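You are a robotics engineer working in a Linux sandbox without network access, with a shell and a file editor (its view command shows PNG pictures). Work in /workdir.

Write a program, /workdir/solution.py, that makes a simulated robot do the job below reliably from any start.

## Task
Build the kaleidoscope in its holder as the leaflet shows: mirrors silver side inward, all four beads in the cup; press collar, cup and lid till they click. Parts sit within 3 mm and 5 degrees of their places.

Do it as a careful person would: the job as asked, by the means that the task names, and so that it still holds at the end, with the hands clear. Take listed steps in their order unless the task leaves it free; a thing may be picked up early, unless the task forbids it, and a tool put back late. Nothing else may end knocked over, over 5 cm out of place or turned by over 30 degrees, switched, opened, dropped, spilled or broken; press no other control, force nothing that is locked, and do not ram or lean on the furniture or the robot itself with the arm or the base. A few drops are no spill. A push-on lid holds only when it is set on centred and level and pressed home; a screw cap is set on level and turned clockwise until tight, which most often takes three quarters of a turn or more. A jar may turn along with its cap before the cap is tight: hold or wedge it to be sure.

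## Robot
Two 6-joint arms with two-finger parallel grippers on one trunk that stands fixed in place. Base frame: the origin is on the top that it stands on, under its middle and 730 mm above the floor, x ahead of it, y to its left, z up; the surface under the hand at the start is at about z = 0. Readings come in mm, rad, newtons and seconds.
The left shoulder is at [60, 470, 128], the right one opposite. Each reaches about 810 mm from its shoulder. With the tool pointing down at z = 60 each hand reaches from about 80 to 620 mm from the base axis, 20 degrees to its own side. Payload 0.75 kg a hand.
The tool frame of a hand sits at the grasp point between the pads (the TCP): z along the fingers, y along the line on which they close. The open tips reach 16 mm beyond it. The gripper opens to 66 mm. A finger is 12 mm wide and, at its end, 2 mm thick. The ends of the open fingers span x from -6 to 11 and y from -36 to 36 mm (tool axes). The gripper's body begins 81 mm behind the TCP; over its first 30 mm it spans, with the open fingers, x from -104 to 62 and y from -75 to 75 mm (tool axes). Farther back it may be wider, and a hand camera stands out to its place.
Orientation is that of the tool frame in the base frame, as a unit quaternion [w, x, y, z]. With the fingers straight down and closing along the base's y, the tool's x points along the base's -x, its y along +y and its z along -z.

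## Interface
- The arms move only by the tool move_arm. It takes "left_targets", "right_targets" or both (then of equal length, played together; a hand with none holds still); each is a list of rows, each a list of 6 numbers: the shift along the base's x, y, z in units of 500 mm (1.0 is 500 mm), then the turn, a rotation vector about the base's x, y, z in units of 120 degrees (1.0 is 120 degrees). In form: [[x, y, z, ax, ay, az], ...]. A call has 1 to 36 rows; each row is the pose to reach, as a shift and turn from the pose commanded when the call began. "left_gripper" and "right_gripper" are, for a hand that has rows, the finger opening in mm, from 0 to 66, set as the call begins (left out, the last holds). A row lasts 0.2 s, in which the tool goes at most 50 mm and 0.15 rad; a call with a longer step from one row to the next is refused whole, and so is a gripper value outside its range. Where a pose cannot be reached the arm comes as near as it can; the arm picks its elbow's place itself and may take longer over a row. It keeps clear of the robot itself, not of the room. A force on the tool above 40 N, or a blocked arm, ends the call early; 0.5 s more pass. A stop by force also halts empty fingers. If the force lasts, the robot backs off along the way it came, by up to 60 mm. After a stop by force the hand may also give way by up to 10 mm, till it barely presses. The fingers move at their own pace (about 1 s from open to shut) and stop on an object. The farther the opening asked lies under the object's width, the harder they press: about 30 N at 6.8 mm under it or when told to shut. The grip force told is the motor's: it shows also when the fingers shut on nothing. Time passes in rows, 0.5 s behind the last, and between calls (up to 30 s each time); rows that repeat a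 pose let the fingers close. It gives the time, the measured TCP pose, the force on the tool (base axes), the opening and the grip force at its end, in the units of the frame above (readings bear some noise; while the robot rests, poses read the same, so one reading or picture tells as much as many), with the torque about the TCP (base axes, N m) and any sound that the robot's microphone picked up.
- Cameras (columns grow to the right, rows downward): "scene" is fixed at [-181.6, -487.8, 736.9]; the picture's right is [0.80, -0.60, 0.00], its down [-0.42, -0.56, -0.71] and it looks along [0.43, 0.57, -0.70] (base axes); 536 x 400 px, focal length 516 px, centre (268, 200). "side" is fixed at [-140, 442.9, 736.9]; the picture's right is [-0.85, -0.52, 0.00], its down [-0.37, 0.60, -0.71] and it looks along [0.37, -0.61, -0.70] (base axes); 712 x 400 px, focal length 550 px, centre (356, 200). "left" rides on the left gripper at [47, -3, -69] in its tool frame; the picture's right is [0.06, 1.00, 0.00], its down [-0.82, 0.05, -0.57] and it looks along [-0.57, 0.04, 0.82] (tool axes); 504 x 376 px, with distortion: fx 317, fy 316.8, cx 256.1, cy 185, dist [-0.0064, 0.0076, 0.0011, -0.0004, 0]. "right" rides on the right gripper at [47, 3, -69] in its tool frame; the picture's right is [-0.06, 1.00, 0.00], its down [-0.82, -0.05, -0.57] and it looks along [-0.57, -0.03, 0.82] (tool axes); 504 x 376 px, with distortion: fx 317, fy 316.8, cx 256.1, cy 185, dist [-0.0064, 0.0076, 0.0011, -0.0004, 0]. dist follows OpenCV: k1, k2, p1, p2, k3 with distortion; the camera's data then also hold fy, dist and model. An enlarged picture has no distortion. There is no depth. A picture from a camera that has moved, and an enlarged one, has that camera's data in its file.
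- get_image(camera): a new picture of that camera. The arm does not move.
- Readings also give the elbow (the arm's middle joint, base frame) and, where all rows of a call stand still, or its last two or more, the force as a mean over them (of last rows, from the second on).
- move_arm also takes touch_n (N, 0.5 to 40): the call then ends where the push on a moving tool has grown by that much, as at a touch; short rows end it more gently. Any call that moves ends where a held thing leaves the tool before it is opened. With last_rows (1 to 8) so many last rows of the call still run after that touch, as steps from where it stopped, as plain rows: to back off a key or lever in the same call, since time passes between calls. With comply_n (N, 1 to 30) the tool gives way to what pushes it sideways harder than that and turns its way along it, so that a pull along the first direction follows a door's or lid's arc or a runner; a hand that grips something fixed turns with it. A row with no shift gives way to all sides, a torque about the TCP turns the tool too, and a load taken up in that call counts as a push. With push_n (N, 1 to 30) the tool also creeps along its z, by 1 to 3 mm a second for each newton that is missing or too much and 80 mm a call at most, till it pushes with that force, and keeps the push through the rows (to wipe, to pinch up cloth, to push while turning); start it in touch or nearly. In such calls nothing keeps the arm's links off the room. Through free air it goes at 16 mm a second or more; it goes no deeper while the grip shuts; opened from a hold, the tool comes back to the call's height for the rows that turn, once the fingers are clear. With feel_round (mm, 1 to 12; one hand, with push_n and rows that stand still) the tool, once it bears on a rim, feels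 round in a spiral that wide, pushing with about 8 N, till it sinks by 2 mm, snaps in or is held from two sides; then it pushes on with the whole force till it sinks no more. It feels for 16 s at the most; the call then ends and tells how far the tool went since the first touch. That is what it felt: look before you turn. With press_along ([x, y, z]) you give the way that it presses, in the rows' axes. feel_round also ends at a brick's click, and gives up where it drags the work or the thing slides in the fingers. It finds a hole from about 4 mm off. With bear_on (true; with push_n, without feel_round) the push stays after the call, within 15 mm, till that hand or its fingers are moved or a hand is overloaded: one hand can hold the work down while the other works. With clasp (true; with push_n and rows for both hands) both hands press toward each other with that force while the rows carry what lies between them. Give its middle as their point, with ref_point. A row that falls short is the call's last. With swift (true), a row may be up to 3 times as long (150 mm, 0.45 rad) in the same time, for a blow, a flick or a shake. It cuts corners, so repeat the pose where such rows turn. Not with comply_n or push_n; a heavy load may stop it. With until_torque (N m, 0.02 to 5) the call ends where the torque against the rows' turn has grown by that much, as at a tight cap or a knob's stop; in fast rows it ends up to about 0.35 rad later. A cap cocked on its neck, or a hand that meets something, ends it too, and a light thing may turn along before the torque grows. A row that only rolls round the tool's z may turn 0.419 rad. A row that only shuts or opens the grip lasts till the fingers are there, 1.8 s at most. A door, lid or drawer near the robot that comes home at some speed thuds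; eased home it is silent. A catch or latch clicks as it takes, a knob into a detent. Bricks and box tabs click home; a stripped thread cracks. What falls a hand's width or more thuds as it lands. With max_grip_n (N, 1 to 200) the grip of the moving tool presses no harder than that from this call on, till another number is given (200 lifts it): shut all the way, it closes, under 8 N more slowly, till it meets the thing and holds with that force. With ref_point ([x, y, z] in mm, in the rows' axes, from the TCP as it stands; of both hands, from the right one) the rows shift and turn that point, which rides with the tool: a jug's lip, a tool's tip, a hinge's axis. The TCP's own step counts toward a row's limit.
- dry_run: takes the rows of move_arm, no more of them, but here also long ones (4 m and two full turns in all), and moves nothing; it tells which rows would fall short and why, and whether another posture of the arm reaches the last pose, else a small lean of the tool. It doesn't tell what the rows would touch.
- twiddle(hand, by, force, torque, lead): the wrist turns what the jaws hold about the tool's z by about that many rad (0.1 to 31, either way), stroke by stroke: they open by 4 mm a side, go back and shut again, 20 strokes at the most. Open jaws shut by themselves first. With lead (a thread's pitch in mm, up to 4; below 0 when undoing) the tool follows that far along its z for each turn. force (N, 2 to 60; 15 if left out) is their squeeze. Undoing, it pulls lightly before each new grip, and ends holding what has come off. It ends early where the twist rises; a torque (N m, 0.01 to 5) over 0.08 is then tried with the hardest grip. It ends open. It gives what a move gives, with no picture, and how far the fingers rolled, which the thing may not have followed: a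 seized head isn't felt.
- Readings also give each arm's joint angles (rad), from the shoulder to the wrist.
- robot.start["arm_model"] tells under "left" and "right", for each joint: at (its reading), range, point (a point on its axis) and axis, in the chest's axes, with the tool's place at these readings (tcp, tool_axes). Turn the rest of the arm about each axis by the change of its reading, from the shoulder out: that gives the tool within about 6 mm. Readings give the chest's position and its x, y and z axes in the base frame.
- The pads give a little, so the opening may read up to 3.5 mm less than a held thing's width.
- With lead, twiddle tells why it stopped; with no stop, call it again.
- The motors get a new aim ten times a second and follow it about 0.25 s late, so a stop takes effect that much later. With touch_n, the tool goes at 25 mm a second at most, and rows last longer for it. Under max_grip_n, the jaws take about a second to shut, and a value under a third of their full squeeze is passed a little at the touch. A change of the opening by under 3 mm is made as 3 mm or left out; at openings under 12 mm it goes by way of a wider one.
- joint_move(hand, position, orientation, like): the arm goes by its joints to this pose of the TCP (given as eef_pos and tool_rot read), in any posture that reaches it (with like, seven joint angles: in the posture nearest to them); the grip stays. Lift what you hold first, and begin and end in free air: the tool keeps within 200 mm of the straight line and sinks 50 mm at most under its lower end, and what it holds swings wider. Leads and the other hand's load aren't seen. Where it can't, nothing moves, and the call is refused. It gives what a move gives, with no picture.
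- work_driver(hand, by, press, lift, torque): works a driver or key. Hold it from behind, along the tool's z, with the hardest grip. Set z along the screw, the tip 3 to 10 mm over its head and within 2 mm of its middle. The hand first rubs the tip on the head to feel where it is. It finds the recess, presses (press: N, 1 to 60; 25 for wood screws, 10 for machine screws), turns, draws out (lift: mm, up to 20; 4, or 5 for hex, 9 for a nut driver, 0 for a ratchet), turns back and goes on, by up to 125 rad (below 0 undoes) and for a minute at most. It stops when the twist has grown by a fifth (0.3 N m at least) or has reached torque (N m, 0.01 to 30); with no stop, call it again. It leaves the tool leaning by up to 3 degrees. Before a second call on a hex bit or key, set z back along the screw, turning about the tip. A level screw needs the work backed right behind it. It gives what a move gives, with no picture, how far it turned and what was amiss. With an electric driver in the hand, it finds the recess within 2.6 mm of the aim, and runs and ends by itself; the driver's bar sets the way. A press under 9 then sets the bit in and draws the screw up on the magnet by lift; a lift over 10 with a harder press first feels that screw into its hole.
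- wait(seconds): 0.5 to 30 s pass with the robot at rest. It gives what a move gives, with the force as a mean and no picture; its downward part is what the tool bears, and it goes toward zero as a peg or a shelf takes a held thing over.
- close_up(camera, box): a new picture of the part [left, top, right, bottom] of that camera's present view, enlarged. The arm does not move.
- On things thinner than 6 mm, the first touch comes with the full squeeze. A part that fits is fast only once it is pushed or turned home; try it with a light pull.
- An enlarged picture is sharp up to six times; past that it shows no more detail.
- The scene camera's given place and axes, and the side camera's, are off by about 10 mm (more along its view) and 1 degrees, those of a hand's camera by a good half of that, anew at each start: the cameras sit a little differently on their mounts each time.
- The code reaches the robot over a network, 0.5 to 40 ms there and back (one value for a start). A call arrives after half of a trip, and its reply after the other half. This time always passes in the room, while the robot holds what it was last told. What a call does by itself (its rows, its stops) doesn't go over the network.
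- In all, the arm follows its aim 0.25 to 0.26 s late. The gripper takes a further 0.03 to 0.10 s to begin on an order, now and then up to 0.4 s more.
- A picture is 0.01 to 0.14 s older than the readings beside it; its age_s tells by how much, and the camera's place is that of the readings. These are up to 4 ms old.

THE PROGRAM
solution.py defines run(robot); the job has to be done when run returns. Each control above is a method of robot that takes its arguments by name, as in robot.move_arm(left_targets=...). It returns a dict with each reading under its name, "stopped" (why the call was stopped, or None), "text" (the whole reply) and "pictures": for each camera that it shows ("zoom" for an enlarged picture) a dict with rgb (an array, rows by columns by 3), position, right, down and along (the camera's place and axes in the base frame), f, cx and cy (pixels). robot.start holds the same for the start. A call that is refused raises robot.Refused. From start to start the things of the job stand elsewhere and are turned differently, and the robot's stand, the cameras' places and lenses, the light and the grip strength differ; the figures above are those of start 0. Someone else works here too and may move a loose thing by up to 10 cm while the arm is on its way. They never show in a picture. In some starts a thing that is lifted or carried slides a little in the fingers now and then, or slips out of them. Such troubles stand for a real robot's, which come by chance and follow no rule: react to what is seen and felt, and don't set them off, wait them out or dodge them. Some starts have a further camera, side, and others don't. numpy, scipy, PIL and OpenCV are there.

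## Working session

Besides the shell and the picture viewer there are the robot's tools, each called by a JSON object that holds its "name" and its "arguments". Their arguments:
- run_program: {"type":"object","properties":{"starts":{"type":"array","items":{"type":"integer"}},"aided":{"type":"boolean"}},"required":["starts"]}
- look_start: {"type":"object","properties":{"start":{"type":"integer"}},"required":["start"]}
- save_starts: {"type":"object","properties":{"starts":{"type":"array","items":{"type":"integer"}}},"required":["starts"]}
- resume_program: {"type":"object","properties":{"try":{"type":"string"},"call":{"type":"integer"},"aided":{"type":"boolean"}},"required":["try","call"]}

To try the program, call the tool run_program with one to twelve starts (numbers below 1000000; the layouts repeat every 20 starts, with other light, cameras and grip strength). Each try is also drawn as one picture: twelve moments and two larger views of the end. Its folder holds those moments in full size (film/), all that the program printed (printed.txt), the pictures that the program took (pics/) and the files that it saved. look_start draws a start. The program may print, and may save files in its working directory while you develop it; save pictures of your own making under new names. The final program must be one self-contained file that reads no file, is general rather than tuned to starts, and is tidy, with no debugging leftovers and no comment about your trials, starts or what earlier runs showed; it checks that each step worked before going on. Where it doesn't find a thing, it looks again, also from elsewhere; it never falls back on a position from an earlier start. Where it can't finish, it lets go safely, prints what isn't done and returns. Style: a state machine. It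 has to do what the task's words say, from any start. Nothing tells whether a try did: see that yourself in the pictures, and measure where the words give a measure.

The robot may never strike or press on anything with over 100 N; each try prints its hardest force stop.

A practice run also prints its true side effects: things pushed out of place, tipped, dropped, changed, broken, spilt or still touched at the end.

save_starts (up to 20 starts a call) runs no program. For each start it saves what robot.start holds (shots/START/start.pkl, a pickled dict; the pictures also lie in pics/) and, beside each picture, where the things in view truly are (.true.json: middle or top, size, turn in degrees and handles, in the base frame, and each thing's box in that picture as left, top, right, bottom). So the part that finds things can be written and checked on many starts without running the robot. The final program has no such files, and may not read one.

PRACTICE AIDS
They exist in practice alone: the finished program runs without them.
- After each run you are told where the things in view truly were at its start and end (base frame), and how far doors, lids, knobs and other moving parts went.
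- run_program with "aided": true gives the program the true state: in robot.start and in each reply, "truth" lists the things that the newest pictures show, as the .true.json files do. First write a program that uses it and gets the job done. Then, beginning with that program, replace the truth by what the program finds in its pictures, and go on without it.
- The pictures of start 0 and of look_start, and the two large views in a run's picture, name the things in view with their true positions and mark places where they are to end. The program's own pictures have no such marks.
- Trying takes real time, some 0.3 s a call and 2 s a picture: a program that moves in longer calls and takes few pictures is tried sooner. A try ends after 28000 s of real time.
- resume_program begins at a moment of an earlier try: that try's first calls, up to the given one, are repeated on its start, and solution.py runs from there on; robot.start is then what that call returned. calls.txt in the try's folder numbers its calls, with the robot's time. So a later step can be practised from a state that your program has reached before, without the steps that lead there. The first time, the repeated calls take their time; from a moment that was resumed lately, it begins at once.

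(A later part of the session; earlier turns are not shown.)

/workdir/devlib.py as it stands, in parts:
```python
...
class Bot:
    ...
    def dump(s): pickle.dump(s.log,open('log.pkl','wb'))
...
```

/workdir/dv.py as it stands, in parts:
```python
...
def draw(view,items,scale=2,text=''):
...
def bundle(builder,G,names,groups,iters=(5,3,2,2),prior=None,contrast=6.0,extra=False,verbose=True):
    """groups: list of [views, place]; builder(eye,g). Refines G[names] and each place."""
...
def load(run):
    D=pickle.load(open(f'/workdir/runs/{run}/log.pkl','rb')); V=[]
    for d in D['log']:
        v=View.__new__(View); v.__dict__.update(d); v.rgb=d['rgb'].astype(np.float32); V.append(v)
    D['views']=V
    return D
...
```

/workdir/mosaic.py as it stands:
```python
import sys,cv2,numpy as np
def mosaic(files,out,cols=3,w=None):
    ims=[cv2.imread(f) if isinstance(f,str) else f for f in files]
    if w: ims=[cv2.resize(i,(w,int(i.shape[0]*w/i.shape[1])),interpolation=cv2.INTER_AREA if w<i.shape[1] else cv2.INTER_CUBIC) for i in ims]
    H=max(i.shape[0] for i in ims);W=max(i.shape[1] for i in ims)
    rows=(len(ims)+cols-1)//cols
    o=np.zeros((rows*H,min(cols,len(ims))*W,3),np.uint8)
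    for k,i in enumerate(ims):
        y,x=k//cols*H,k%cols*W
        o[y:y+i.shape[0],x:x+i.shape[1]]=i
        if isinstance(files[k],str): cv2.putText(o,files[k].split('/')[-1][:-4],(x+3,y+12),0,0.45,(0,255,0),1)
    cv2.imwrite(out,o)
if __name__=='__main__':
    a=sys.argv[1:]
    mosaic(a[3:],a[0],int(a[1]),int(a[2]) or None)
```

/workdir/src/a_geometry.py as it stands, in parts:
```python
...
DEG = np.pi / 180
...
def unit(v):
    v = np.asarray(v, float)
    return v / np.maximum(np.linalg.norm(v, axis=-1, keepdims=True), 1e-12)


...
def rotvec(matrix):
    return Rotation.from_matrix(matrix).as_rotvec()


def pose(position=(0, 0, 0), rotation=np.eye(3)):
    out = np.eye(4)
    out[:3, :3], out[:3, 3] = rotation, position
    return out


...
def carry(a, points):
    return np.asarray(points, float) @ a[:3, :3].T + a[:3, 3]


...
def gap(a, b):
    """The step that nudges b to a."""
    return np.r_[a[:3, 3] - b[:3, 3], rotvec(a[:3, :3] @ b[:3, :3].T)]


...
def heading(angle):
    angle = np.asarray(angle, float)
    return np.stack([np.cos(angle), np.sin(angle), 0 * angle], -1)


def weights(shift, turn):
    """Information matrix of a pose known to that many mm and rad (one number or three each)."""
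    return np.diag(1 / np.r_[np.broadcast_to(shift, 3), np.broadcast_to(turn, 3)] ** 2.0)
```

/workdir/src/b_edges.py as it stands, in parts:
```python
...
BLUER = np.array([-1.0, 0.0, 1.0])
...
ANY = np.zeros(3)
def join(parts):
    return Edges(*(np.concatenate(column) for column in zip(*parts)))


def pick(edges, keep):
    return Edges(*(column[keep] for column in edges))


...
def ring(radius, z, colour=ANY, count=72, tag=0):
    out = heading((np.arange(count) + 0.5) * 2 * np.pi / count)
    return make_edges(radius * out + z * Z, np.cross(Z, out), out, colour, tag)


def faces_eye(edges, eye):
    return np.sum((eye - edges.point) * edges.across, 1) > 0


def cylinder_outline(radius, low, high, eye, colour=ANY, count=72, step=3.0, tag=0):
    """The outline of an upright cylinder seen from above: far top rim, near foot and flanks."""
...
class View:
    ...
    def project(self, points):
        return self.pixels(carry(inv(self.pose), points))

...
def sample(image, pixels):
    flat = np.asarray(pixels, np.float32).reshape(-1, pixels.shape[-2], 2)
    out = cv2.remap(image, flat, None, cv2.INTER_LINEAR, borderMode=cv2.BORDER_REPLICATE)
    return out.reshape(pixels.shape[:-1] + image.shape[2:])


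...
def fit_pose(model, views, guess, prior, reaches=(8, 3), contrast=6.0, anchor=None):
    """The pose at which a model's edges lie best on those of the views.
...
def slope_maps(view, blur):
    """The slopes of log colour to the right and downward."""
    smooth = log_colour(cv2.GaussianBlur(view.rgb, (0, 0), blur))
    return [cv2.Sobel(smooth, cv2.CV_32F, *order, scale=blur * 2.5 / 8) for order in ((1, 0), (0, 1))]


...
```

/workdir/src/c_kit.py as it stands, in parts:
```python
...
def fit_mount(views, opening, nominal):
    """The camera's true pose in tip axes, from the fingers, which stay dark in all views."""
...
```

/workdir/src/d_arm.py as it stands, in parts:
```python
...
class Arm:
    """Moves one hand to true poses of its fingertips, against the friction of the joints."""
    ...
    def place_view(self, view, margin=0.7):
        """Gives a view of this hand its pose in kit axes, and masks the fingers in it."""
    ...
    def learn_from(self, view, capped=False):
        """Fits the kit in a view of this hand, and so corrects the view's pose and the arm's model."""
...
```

View /workdir/pics/m.png

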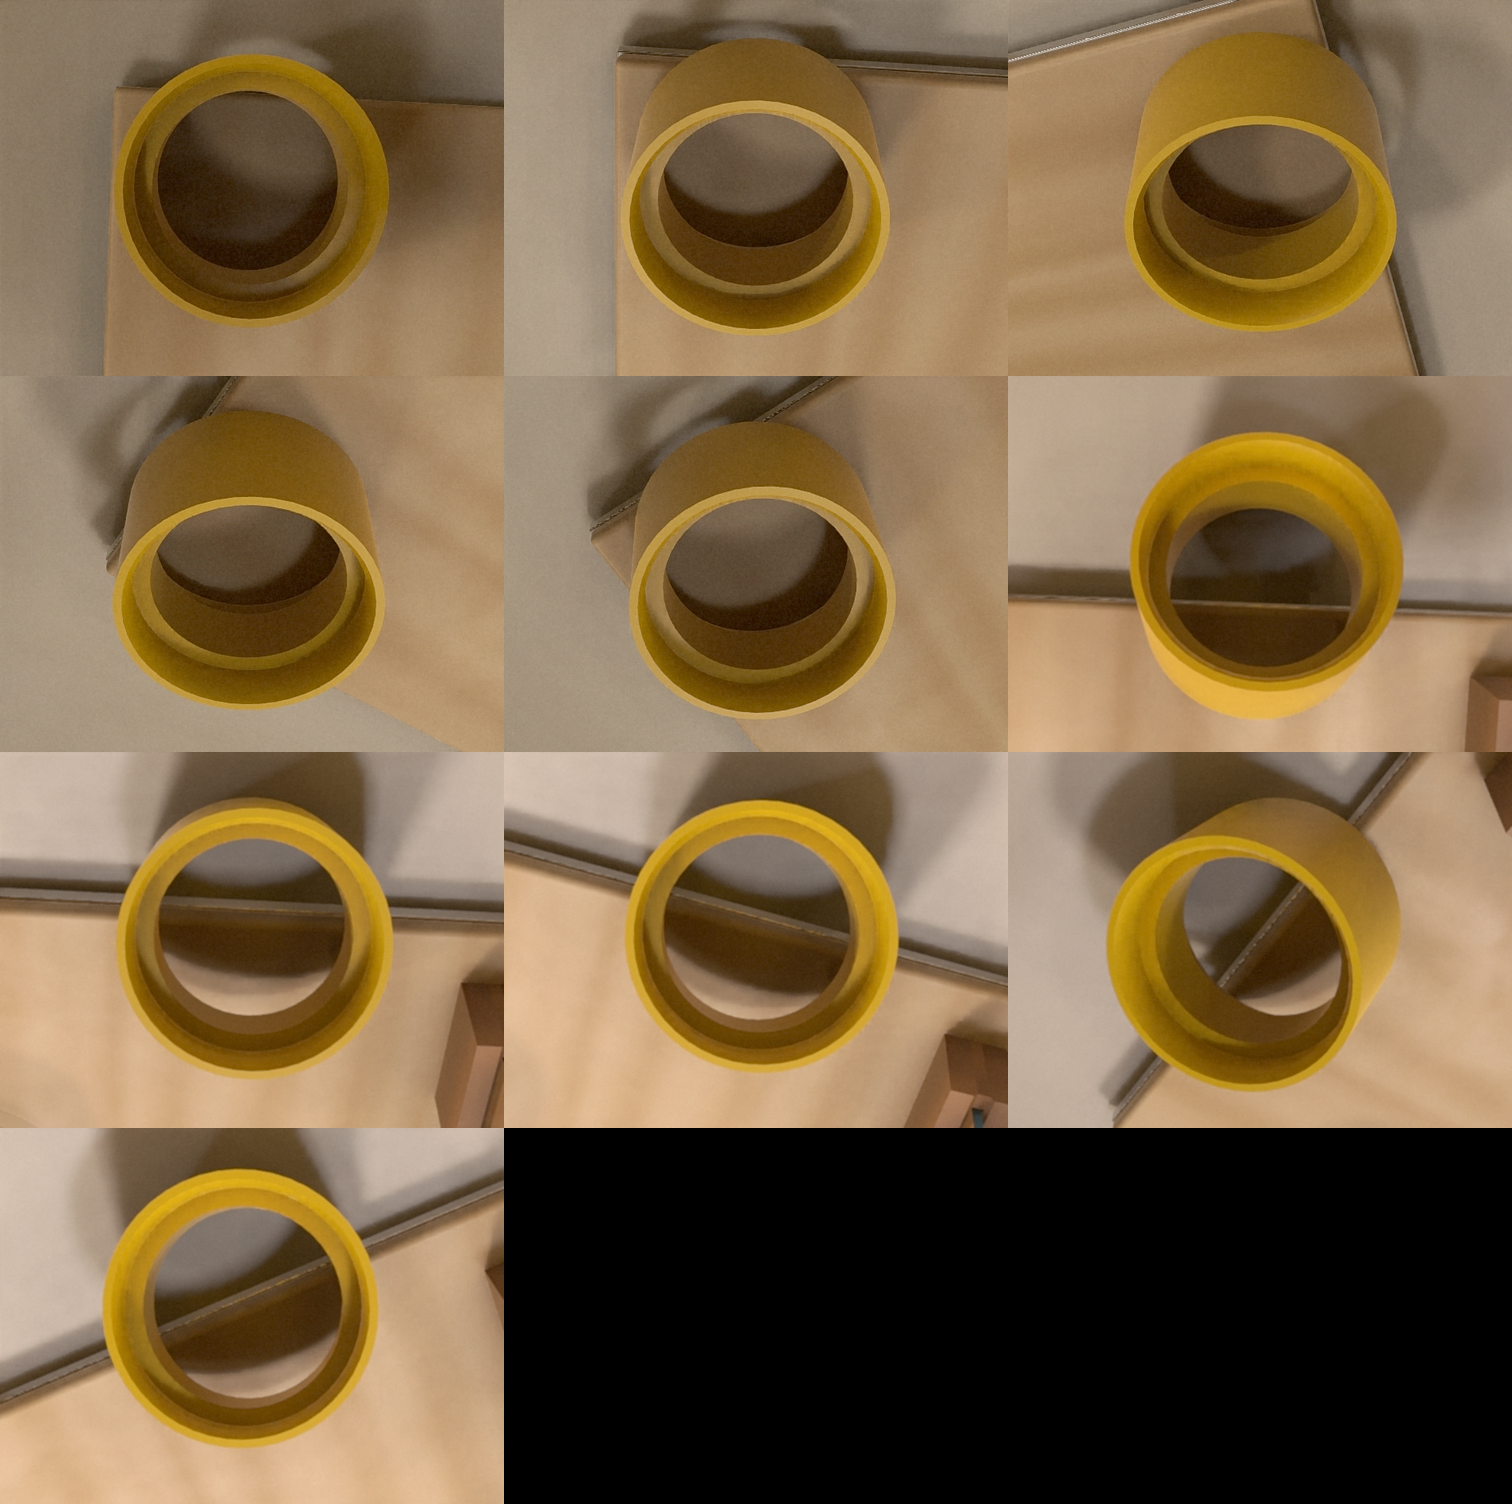

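View /workdir/pics/m2.png

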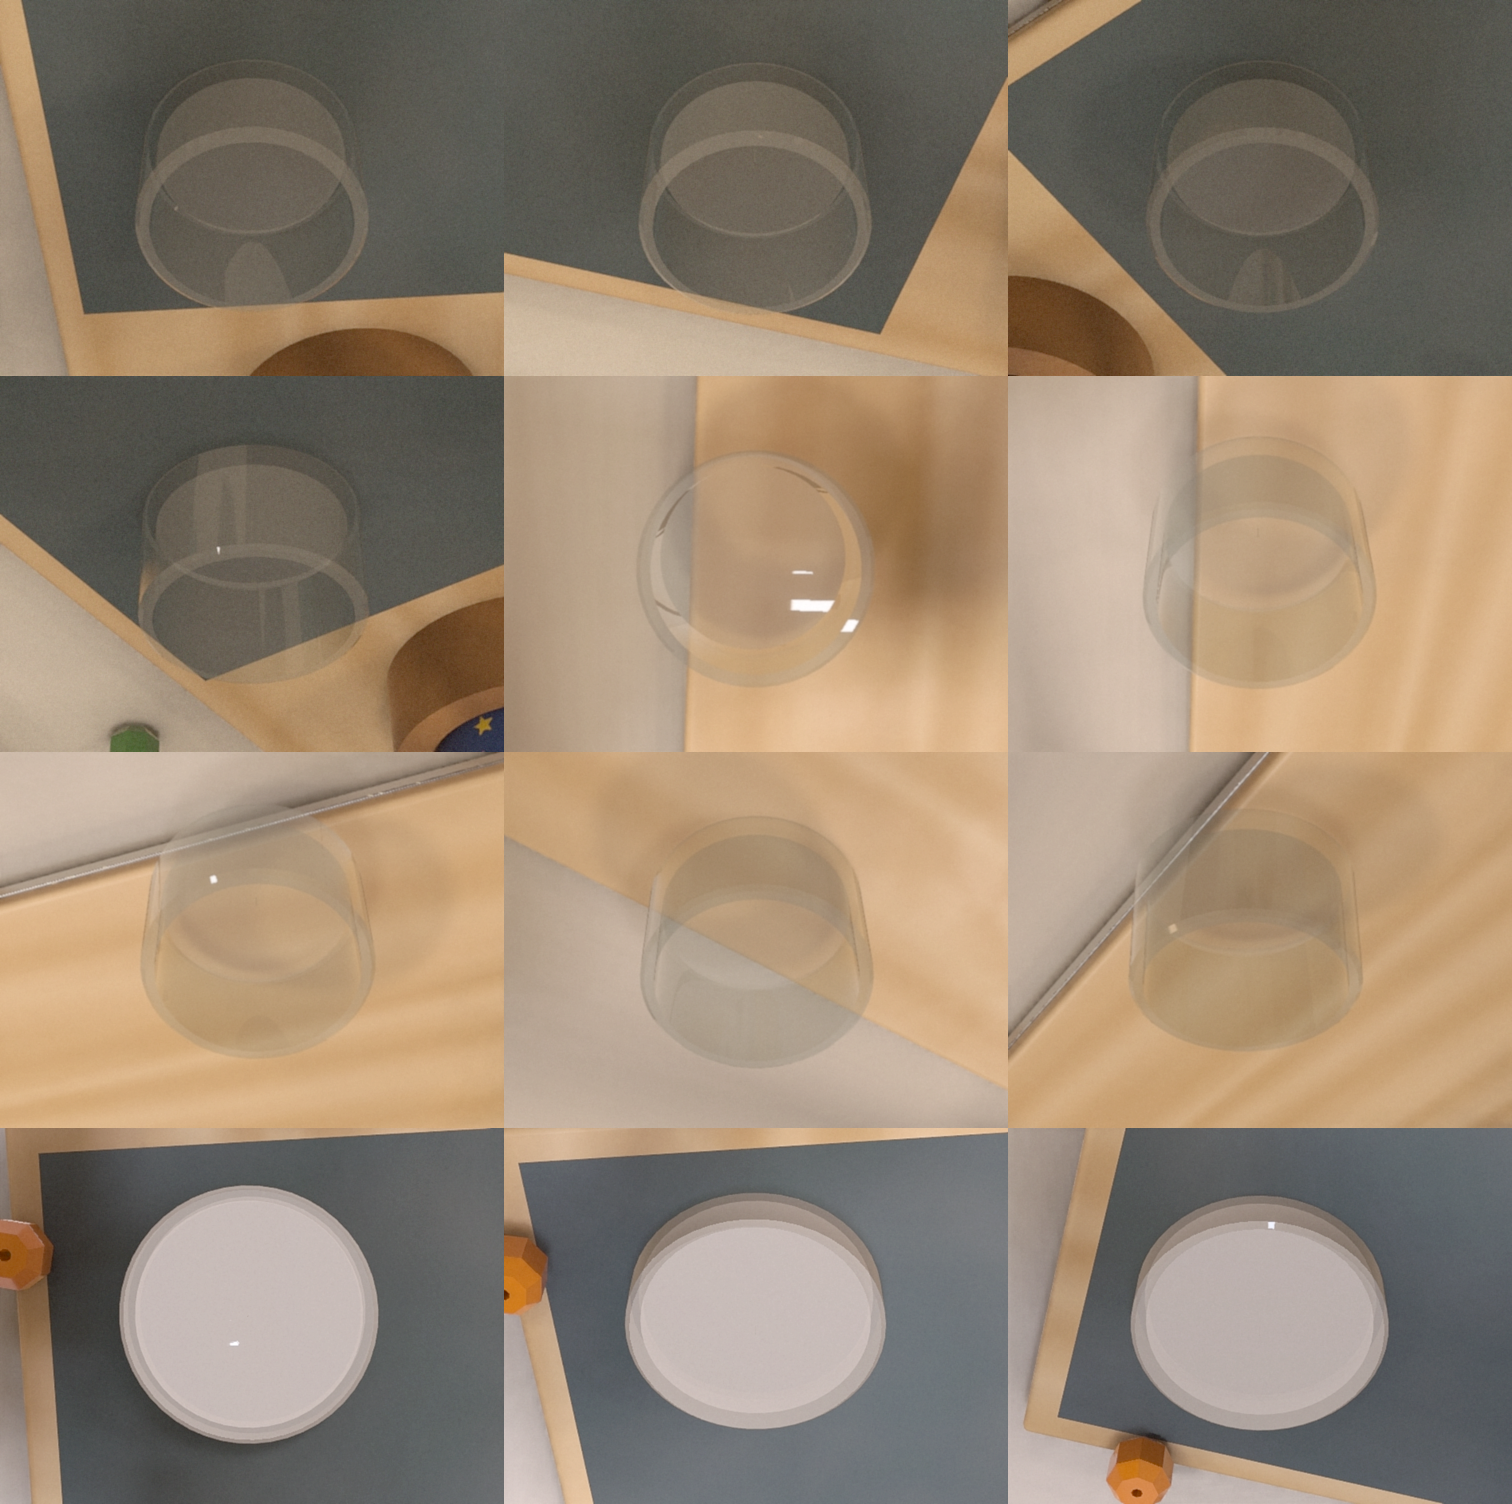

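```bash
cd /workdir && cat > dev/an_rings.py <<'E'
from dv import *
def truth_pose(D,name):
    t=[t for t in D['truth'] if t['name']==name][0]; O=np.array([t for t in D['truth'] if t['name']=='kaleidoscope tube'][0]['centre'])*(1,1,0)
    return np.array(t['centre'])-O,t
def hough(pairs,rs,zs):
    H=np.zeros((len(zs),len(rs)))
    for v,P in pairs:
        maps=slope_maps(v,0.8); a=np.arange(180)*2*DEG; o=heading(a); al=np.cross(Z,o)
        for i,z in enumerate(zs):
            pts=carry(P,rs[:,None,None]*o+z*Z); px=v.project(pts); t=unit(v.project(pts+0.1*al@P[:3,:3].T)-px); n=t[...,::-1]*(1,-1)
            g=sum(sample(m,px)*n[...,k:k+1] for k,m in enumerate(maps))
            g=cv2.blur(g.astype(np.float32),(9,1))
            H[i]+=np.minimum(np.linalg.norm(g,axis=2),0.12).mean(1)
    return H
ims=[]
for name,R,Hh,col in(('tube collar',28.5,36,BLUER),('bead cup',25,30,ANY),('frosted lid',28.5,12,ANY)):
    pairs=[]
    for r in('006_start1','006_start2'):
        D=load(r); c,t=truth_pose(D,name); V=D['views']
        if t['tilt']>1: continue
        G=dict(R=R,H=Hh)
        def b(eye,g): return join([cylinder_outline(g['R'],0,g['H'],eye,col),ring(g['R'],g['H'],ANY,tag=5)])
        gs=[[[v],pose(c-Z*Hh/2)] for v in V if v.tag==name]
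        for g in gs:
            g[1]=fit_pose(lambda e:b(e,G),g[0],g[1],weights((3,3,1),.5*DEG),(16,8,3),2.5).pose
        fits=bundle(b,G,['R','H'],gs,iters=(3,2,2),prior=weights((3,3,.7),.3*DEG),contrast=2.5)
        print(name,r,c,[g[1][:3,3] for g in gs])
        pairs+=[(g[0][0],g[1]) for g in gs]
    rs=np.arange(19,30,0.05); zs=np.arange(38,-2,-0.1); H=hough(pairs,rs,zs)
    from scipy.ndimage import maximum_filter
    pk=(H==maximum_filter(H,(15,15)))&(H>np.median(H)+0.15*(H.max()-np.median(H)))
    print(sorted([(round(zs[i],1),round(rs[j],2),round(H[i,j]/H.max(),2)) for i,j in zip(*np.nonzero(pk))],key=lambda x:-x[2])[:14])
    ims.append(cv2.resize(cv2.applyColorMap((255*(H-H.min())/(H.max()-H.min())).astype(np.uint8),cv2.COLORMAP_INFERNO),(220,800)))
cv2.imwrite('pics/m.png',np.hstack(ims))
E
PYTHONPATH=. python3 dev/an_rings.py | sed 's/np.float64//g'
```

```text
Traceback (most recent call last):
  File "/workdir/dev/an_rings.py", line 1, in <module>
    from dv import *
  File "/workdir/dv.py", line 2, in <module>
    for f in sorted(glob.glob('/workdir/src/[a-y]_*.py')): exec(compile(open(f).read(),f,'exec'))
                                                           ~~~~^^^^^^^^^^^^^^^^^^^^^^^^^^^^^^^^^^
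  File "/workdir/src/a_geometry.py", line 10, in <module>
    import cv2
ModuleNotFoundError: No module named 'cv2'
```

View /workdir/pics/m.png

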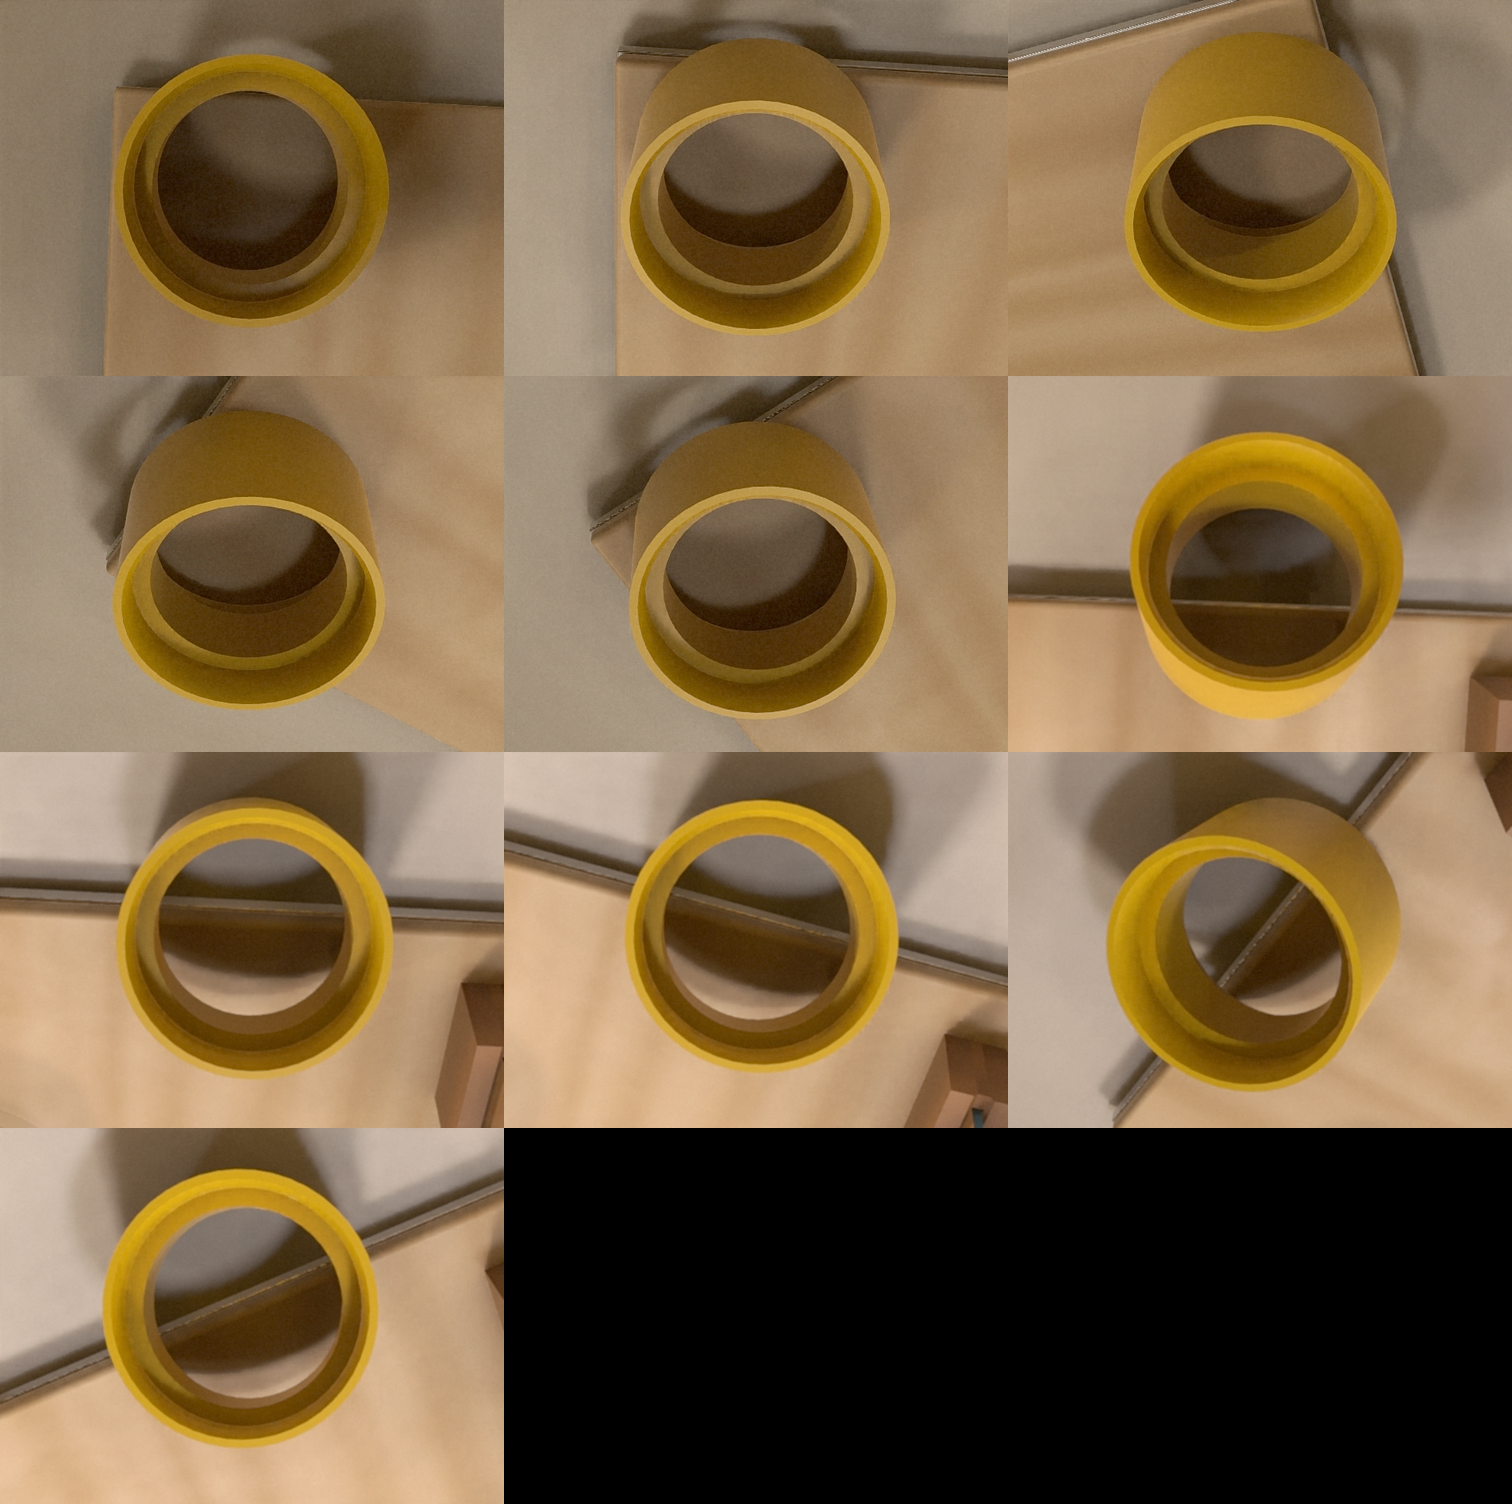

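```bash
cd /workdir && python3 - < dev/an_rings.py | sed 's/np.float64//g'
```

```text
R=28.57(0.02) H=35.75(0.05) []
0:n237,0.74,-0.01,0.18| 1:n123,0.89,-0.04,0.27| 2:n88,0.85,+0.16,0.61| 5:n360,0.76,-0.01,0.25|
tube collar 006_start1 [-86. 209.  30.] [array([-86.72, 210.16,   9.7 ]), array([-86.12, 208.62,   7.17]), array([-88.28, 209.45,  12.86]), array([-87.07, 209.43,   8.71]), array([-86.95, 206.39,   7.33])]
[((35.2), (28.55), (1.0)), ((38.0), (26.5), (0.97)), ((27.0), (21.55), (0.97)), ((36.0), (26.85), (0.92)), ((26.9), (24.9), (0.89)), ((28.5), (25.2), (0.87)), ((-0.1), (28.75), (0.86)), ((-1.1), (28.4), (0.86)), ((30.6), (23.05), (0.82)), ((32.6), (27.05), (0.81)), ((34.3), (25.45), (0.8)), ((32.6), (25.1), (0.8)), ((29.0), (23.9), (0.8)), ((13.0), (20.75), (0.8))]
R=25.21(0.02) H=29.28(0.04) []
0:n161,0.90,+0.13,0.41| 1:n127,0.98,-0.35,0.64| 2:n72,0.64,+0.83,1.00| 5:n288,0.91,+0.12,0.35|
bead cup 006_start1 [ 25. -95.  27.] [array([ 25.56, -95.21,  11.33]), array([ 26.27, -95.22,  10.9 ]), array([ 24.12, -94.43,   9.78]), array([ 27.7 , -91.24,   8.87])]
R=25.02(0.02) H=29.91(0.05) []
0:n232,0.89,+0.00,0.36| 1:n128,0.50,-0.09,0.91| 2:n72,0.69,+0.73,0.90| 5:n360,0.80,+0.01,0.35|
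bead cup 006_start2 [-105.  141.   27.] [array([-105.21,  140.84,    8.77]), array([-105.74,  141.93,   11.91]), array([-105.76,  142.68,    9.99]), array([-106.62,  140.13,   10.07]), array([-108.29,  138.95,    9.76])]
[((29.7), (25.1), (1.0)), ((30.8), (22.0), (0.84)), ((3.4), (22.35), (0.8)), ((0.4), (25.3), (0.75)), ((-0.9), (24.6), (0.63)), ((32.4), (22.85), (0.62)), ((0.5), (24.4), (0.6)), ((34.3), (24.05), (0.46)), ((-1.9), (23.3), (0.44)), ((25.8), (23.2), (0.39)), ((10.9), (25.65), (0.39))]
R=28.68(0.02) H=11.19(0.05) []
0:n234,0.98,-0.01,0.16| 1:n126,0.77,-0.88,0.92| 2:n24,0.92,+0.42,0.45| 5:n360,0.97,+0.14,0.25|
frosted lid 006_start1 [  44. -195.   18.] [array([  44.48, -195.69,   12.35]), array([  44.63, -196.64,   12.2 ]), array([  44.33, -195.52,   11.37]), array([  45.28, -196.12,   11.99]), array([  44.4 , -196.27,   11.93])]
R=28.71(0.02) H=11.08(0.05) []
0:n231,1.00,-0.03,0.10| 1:n129,0.99,-0.61,0.61| 2:n24,1.00,+0.35,0.35| 5:n360,0.98,+0.11,0.23|
frosted lid 006_start2 [  25. -183.   18.] [array([  25.67, -183.62,   11.57]), array([  25.43, -184.42,   12.67]), array([  25.37, -183.5 ,   11.57]), array([  25.53, -184.05,   11.47]), array([  25.6 , -184.24,   11.75])]
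[((11.4), (28.7), (1.0)), ((9.4), (25.5), (0.95)), ((12.6), (27.6), (0.81)), ((5.0), (29.0), (0.69)), ((0.5), (26.8), (0.69)), ((3.7), (29.95), (0.67)), ((2.7), (29.4), (0.67)), ((7.8), (26.9), (0.55)), ((6.7), (26.2), (0.54)), ((-1.9), (27.4), (0.49)), ((3.4), (26.55), (0.47)), ((3.4), (28.0), (0.44)), ((16.3), (25.2), (0.41)), ((15.3), (26.0), (0.41))]
```

```bash
cd /workdir && python3 - <<'E'
from dv import *
D=load('006_start2'); V=D['views']
ims=[draw(v,[(kit_edges,np.eye(4))],1) for v in load('006_start1')['views'] if v.tag=='over']
ims+=[(255*(v.rgb[:,:,::-1]/255)**0.8).astype(np.uint8) for v in V if v.tag=='mirror'][:2]
mosaic(ims,'pics/m.png',3)
E
```

```text
(no output)
```

View /workdir/pics/m.png

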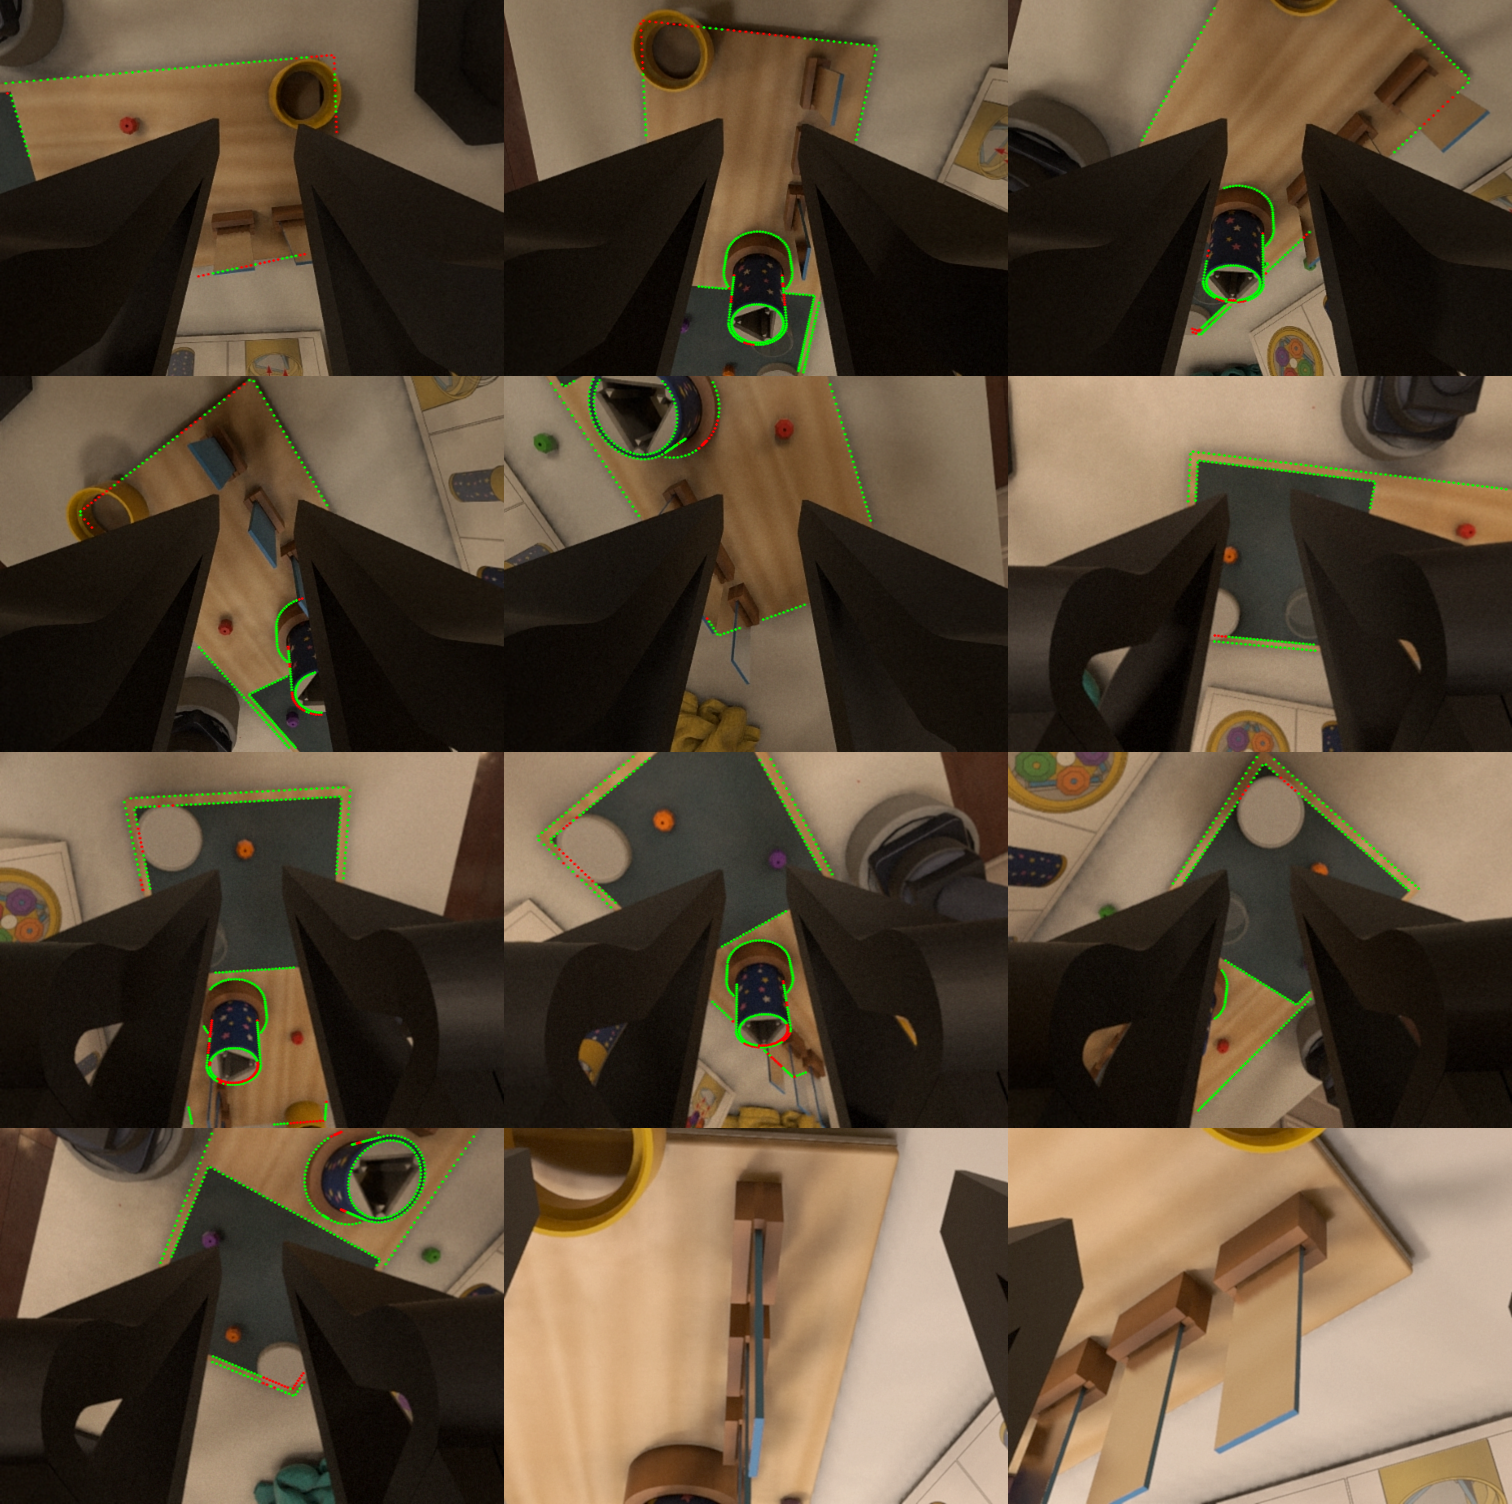

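```bash
cd /workdir && cat >> dv.py <<'E'
class Fake:
    def __init__(s,start): s.start=start
def recal(D,model=None):
    """relearn both arms from all wide views, tube views first; re-place all views"""
    arms={}
    for h in('left','right'):
        a=Arm(Fake(D['start']),h); d=D['arms'][h]; a.mount=d['mount']; a.true.stand=d['stand']; arms[h]=a
        vs=[v for v in D['views'] if v.hand==h and v.width==504 and v.f<330]
        vs=vs[1:]+vs[:1]
        for v in vs:
            a.place_view(v); a.learn_from(v)
        for v in D['views']:
            if v.hand==h: a.place_view(v)
    D['A']=arms
    return D
def truth_of(D,name):
    O=np.array([t for t in D['truth'] if t['name']=='kaleidoscope tube'][0]['centre'])*(1,1,0)
    return [(np.array(t['centre'])-O,t) for t in D['truth'] if t['name']==name]
E
cat > dev/an_parts.py <<'E'
from dv import *
DS=[recal(load(r)) for r in('006_start1','006_start2')]
for D in DS:
    for h,a in D['A'].items():
        vs=[v for v in D['views'] if v.hand==h and v.f<330 and v.opening>50]
        nominal=Arm(Fake(D['start']),h).mount
        m,f=fit_mount(vs[:6],vs[0].opening,nominal); g=gap(m,a.mount)
        print(h,vs[0].opening,'mount60-20',g[:3],g[3:]/DEG,f.found,f.share,f.error,len(a.true.seen))
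def through(e,eye,r,z):
    t=(z-e.point[:,2])/(eye[2]-e.point[:,2]); p=e.point+t[:,None]*(eye-e.point)
    return pick(e,(t<=0)|(np.hypot(p[:,0],p[:,1])<r))
def collar(eye,g):
    inner=join([ring(g['r1'],g['H'],tag=6),ring(g['r2'],g['z2'],tag=7),ring(g['r2'],g['z3'],tag=8),ring(g['r3'],g['z3'],tag=9),ring(g['r3'],g['z4'],tag=10)])
    top=ring(g['R'],g['H'],tag=5)
    return join([cylinder_outline(g['R'],0,g['H'],eye,BLUER),pick(top,faces_eye(top,eye)),through(through(inner,eye,26.9,36),eye,21.4,25.9)])
def cup(eye,g):
    top=ring(g['R'],g['H'],tag=5)
    return join([cylinder_outline(g['R'],0,g['H'],eye),pick(top,faces_eye(top,eye)),ring(g['r1'],g['H'],tag=6),ring(g['r2'],g['z2'],tag=7)])
def lid(eye,g):
    top=ring(g['R'],g['H'],tag=5)
    return join([cylinder_outline(g['R'],0,g['H'],eye),pick(top,faces_eye(top,eye)),ring(g['r1'],g['z1'],tag=6)])
ims=[]
for name,b,G in(('tube collar',collar,dict(R=28.6,H=36,r1=26.9,r2=25.4,z2=33,z3=26,r3=21.3,z4=11)),('bead cup',cup,dict(R=25,H=30,r1=22.2,r2=22.2,z2=3)),('frosted lid',lid,dict(R=28.7,H=12,r1=25.5,z1=10))):
    gs=[]
    for D in DS:
        c,t=truth_of(D,name)[0]
        if t['tilt']>1: continue
        vs=[v for v in D['views'] if v.tag==name]
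        P=fit_pose(lambda e:b(e,G),vs,pose(c*(1,1,0)+12*Z),weights((2,2,.5),.3*DEG),(8,4),2.5).pose; print(name,c,P[:3,3],rotvec(P[:3,:3])/DEG)
        gs+=[[[v],P] for v in vs]
    bundle(b,G,list(G),gs,iters=(4,3,2,2,2),prior=weights((1,1,.1),.05*DEG),contrast=2.5)
    print([g[1][:3,3] for g in gs])
    ims+=[draw(g[0][0],[(lambda e:b(e,G),g[1])],1.5) for g in (gs[1],gs[-2])]
mosaic(ims,'pics/m.png',2)
pickle.dump([[(v.pose,v.free) for v in D['views']] for D in DS],open('dev/poses6.pkl','wb'))
E
python3 - < dev/an_parts.py
```

```text
left 59.7 mount60-20 [ 0.28  0.17 -0.5 ] [ 0.06 -0.07  0.18] 171 1.0 0.0638435546471001 20
right 59.4 mount60-20 [-0.14 -0.32  0.24] [-0.07  0.05 -0.25] 190 1.0 0.08533226299843155 15
left 60.5 mount60-20 [ 0.18  0.13 -0.46] [ 0.06 -0.03  0.11] 180 1.0 0.08114680184700372 23
right 60.5 mount60-20 [-0.05 -0.17 -0.09] [-0.07  0.08 -0.12] 185 1.0 0.07141004828919284 11
tube collar [-86. 209.  30.] [-87.11 208.89  11.48] [-0.25  0.43  0.  ]
R=28.68(0.01) H=36.08(0.03) r1=26.80(0.01) r2=25.49(0.01) z2=32.91(0.04) z3=26.07(0.04) r3=21.55(0.01) z4=10.02(0.04) []
0:n239,0.87,-0.01,0.10| 1:n121,0.79,+0.01,0.21| 2:n96,0.75,+0.13,0.62| 5:n121,0.79,+0.02,0.15| 6:n360,0.86,+0.02,0.12| 7:n328,0.55,-0.19,1.05| 8:n248,0.79,+0.07,0.23| 9:n335,0.81,-0.00,0.13| 10:n206,0.82,-0.03,0.22|
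[array([-87.3 , 209.97,  11.34]), array([-86.57, 209.66,  12.22]), array([-87.91, 209.11,  12.16]), array([-86.91, 208.84,  12.19]), array([-86.83, 208.88,  11.55])]
bead cup [ 25. -95.  27.] [ 25.57 -95.3   11.82] [ 0.59 -0.35 -0.01]
bead cup [-105.  141.   27.] [-105.84  141.03   11.85] [ 0.15  0.35 -0.03]
R=25.13(0.01) H=29.74(0.02) r1=22.13(0.01) r2=22.15(0.01) z2=3.38(0.03) []
0:n390,0.43,-1.00,1.17| 1:n258,0.84,-0.02,0.27| 2:n144,0.62,+0.76,0.93| 5:n258,0.24,+1.72,1.96| 6:n648,0.78,-0.02,0.29| 7:n648,0.78,-0.03,0.32|
[array([ 25.56, -95.46,  11.99]), array([ 25.91, -95.35,  11.63]), array([ 24.92, -95.05,  11.46]), array([ 26.16, -94.08,  11.46]), array([-105.67,  141.18,   11.74]), array([-105.89,  140.76,   12.  ]), array([-104.69,  141.11,   12.19]), array([-106.23,  140.43,   11.6 ]), array([-106.63,  141.34,   11.81])]
frosted lid [  44. -195.   18.] [  44.68 -195.6    10.67] [ 0.26  0.04 -0.  ]
frosted lid [  25. -183.   18.] [  25.61 -183.64   10.78] [ 0.16 -0.08  0.  ]
R=28.86(0.01) H=11.06(0.02) r1=25.69(0.00) z1=8.99(0.02) []
0:n465,0.99,-0.03,0.16| 1:n255,0.98,-0.01,0.12| 2:n48,0.96,+0.10,0.18| 5:n255,0.95,-0.01,0.16| 6:n720,0.97,-0.01,0.16|
[array([  44.56, -195.52,   10.93]), array([  44.74, -195.34,   10.97]), array([  45.32, -195.24,   10.54]), array([  44.33, -195.5 ,   10.88]), array([  45.32, -194.72,   10.9 ]), array([  25.73, -183.44,   10.34]), array([  25.61, -182.99,   10.97]), array([  26.29, -183.24,   10.6 ]), array([  24.84, -183.51,   10.6 ]), array([  26.32, -183.12,   11.  ])]
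```

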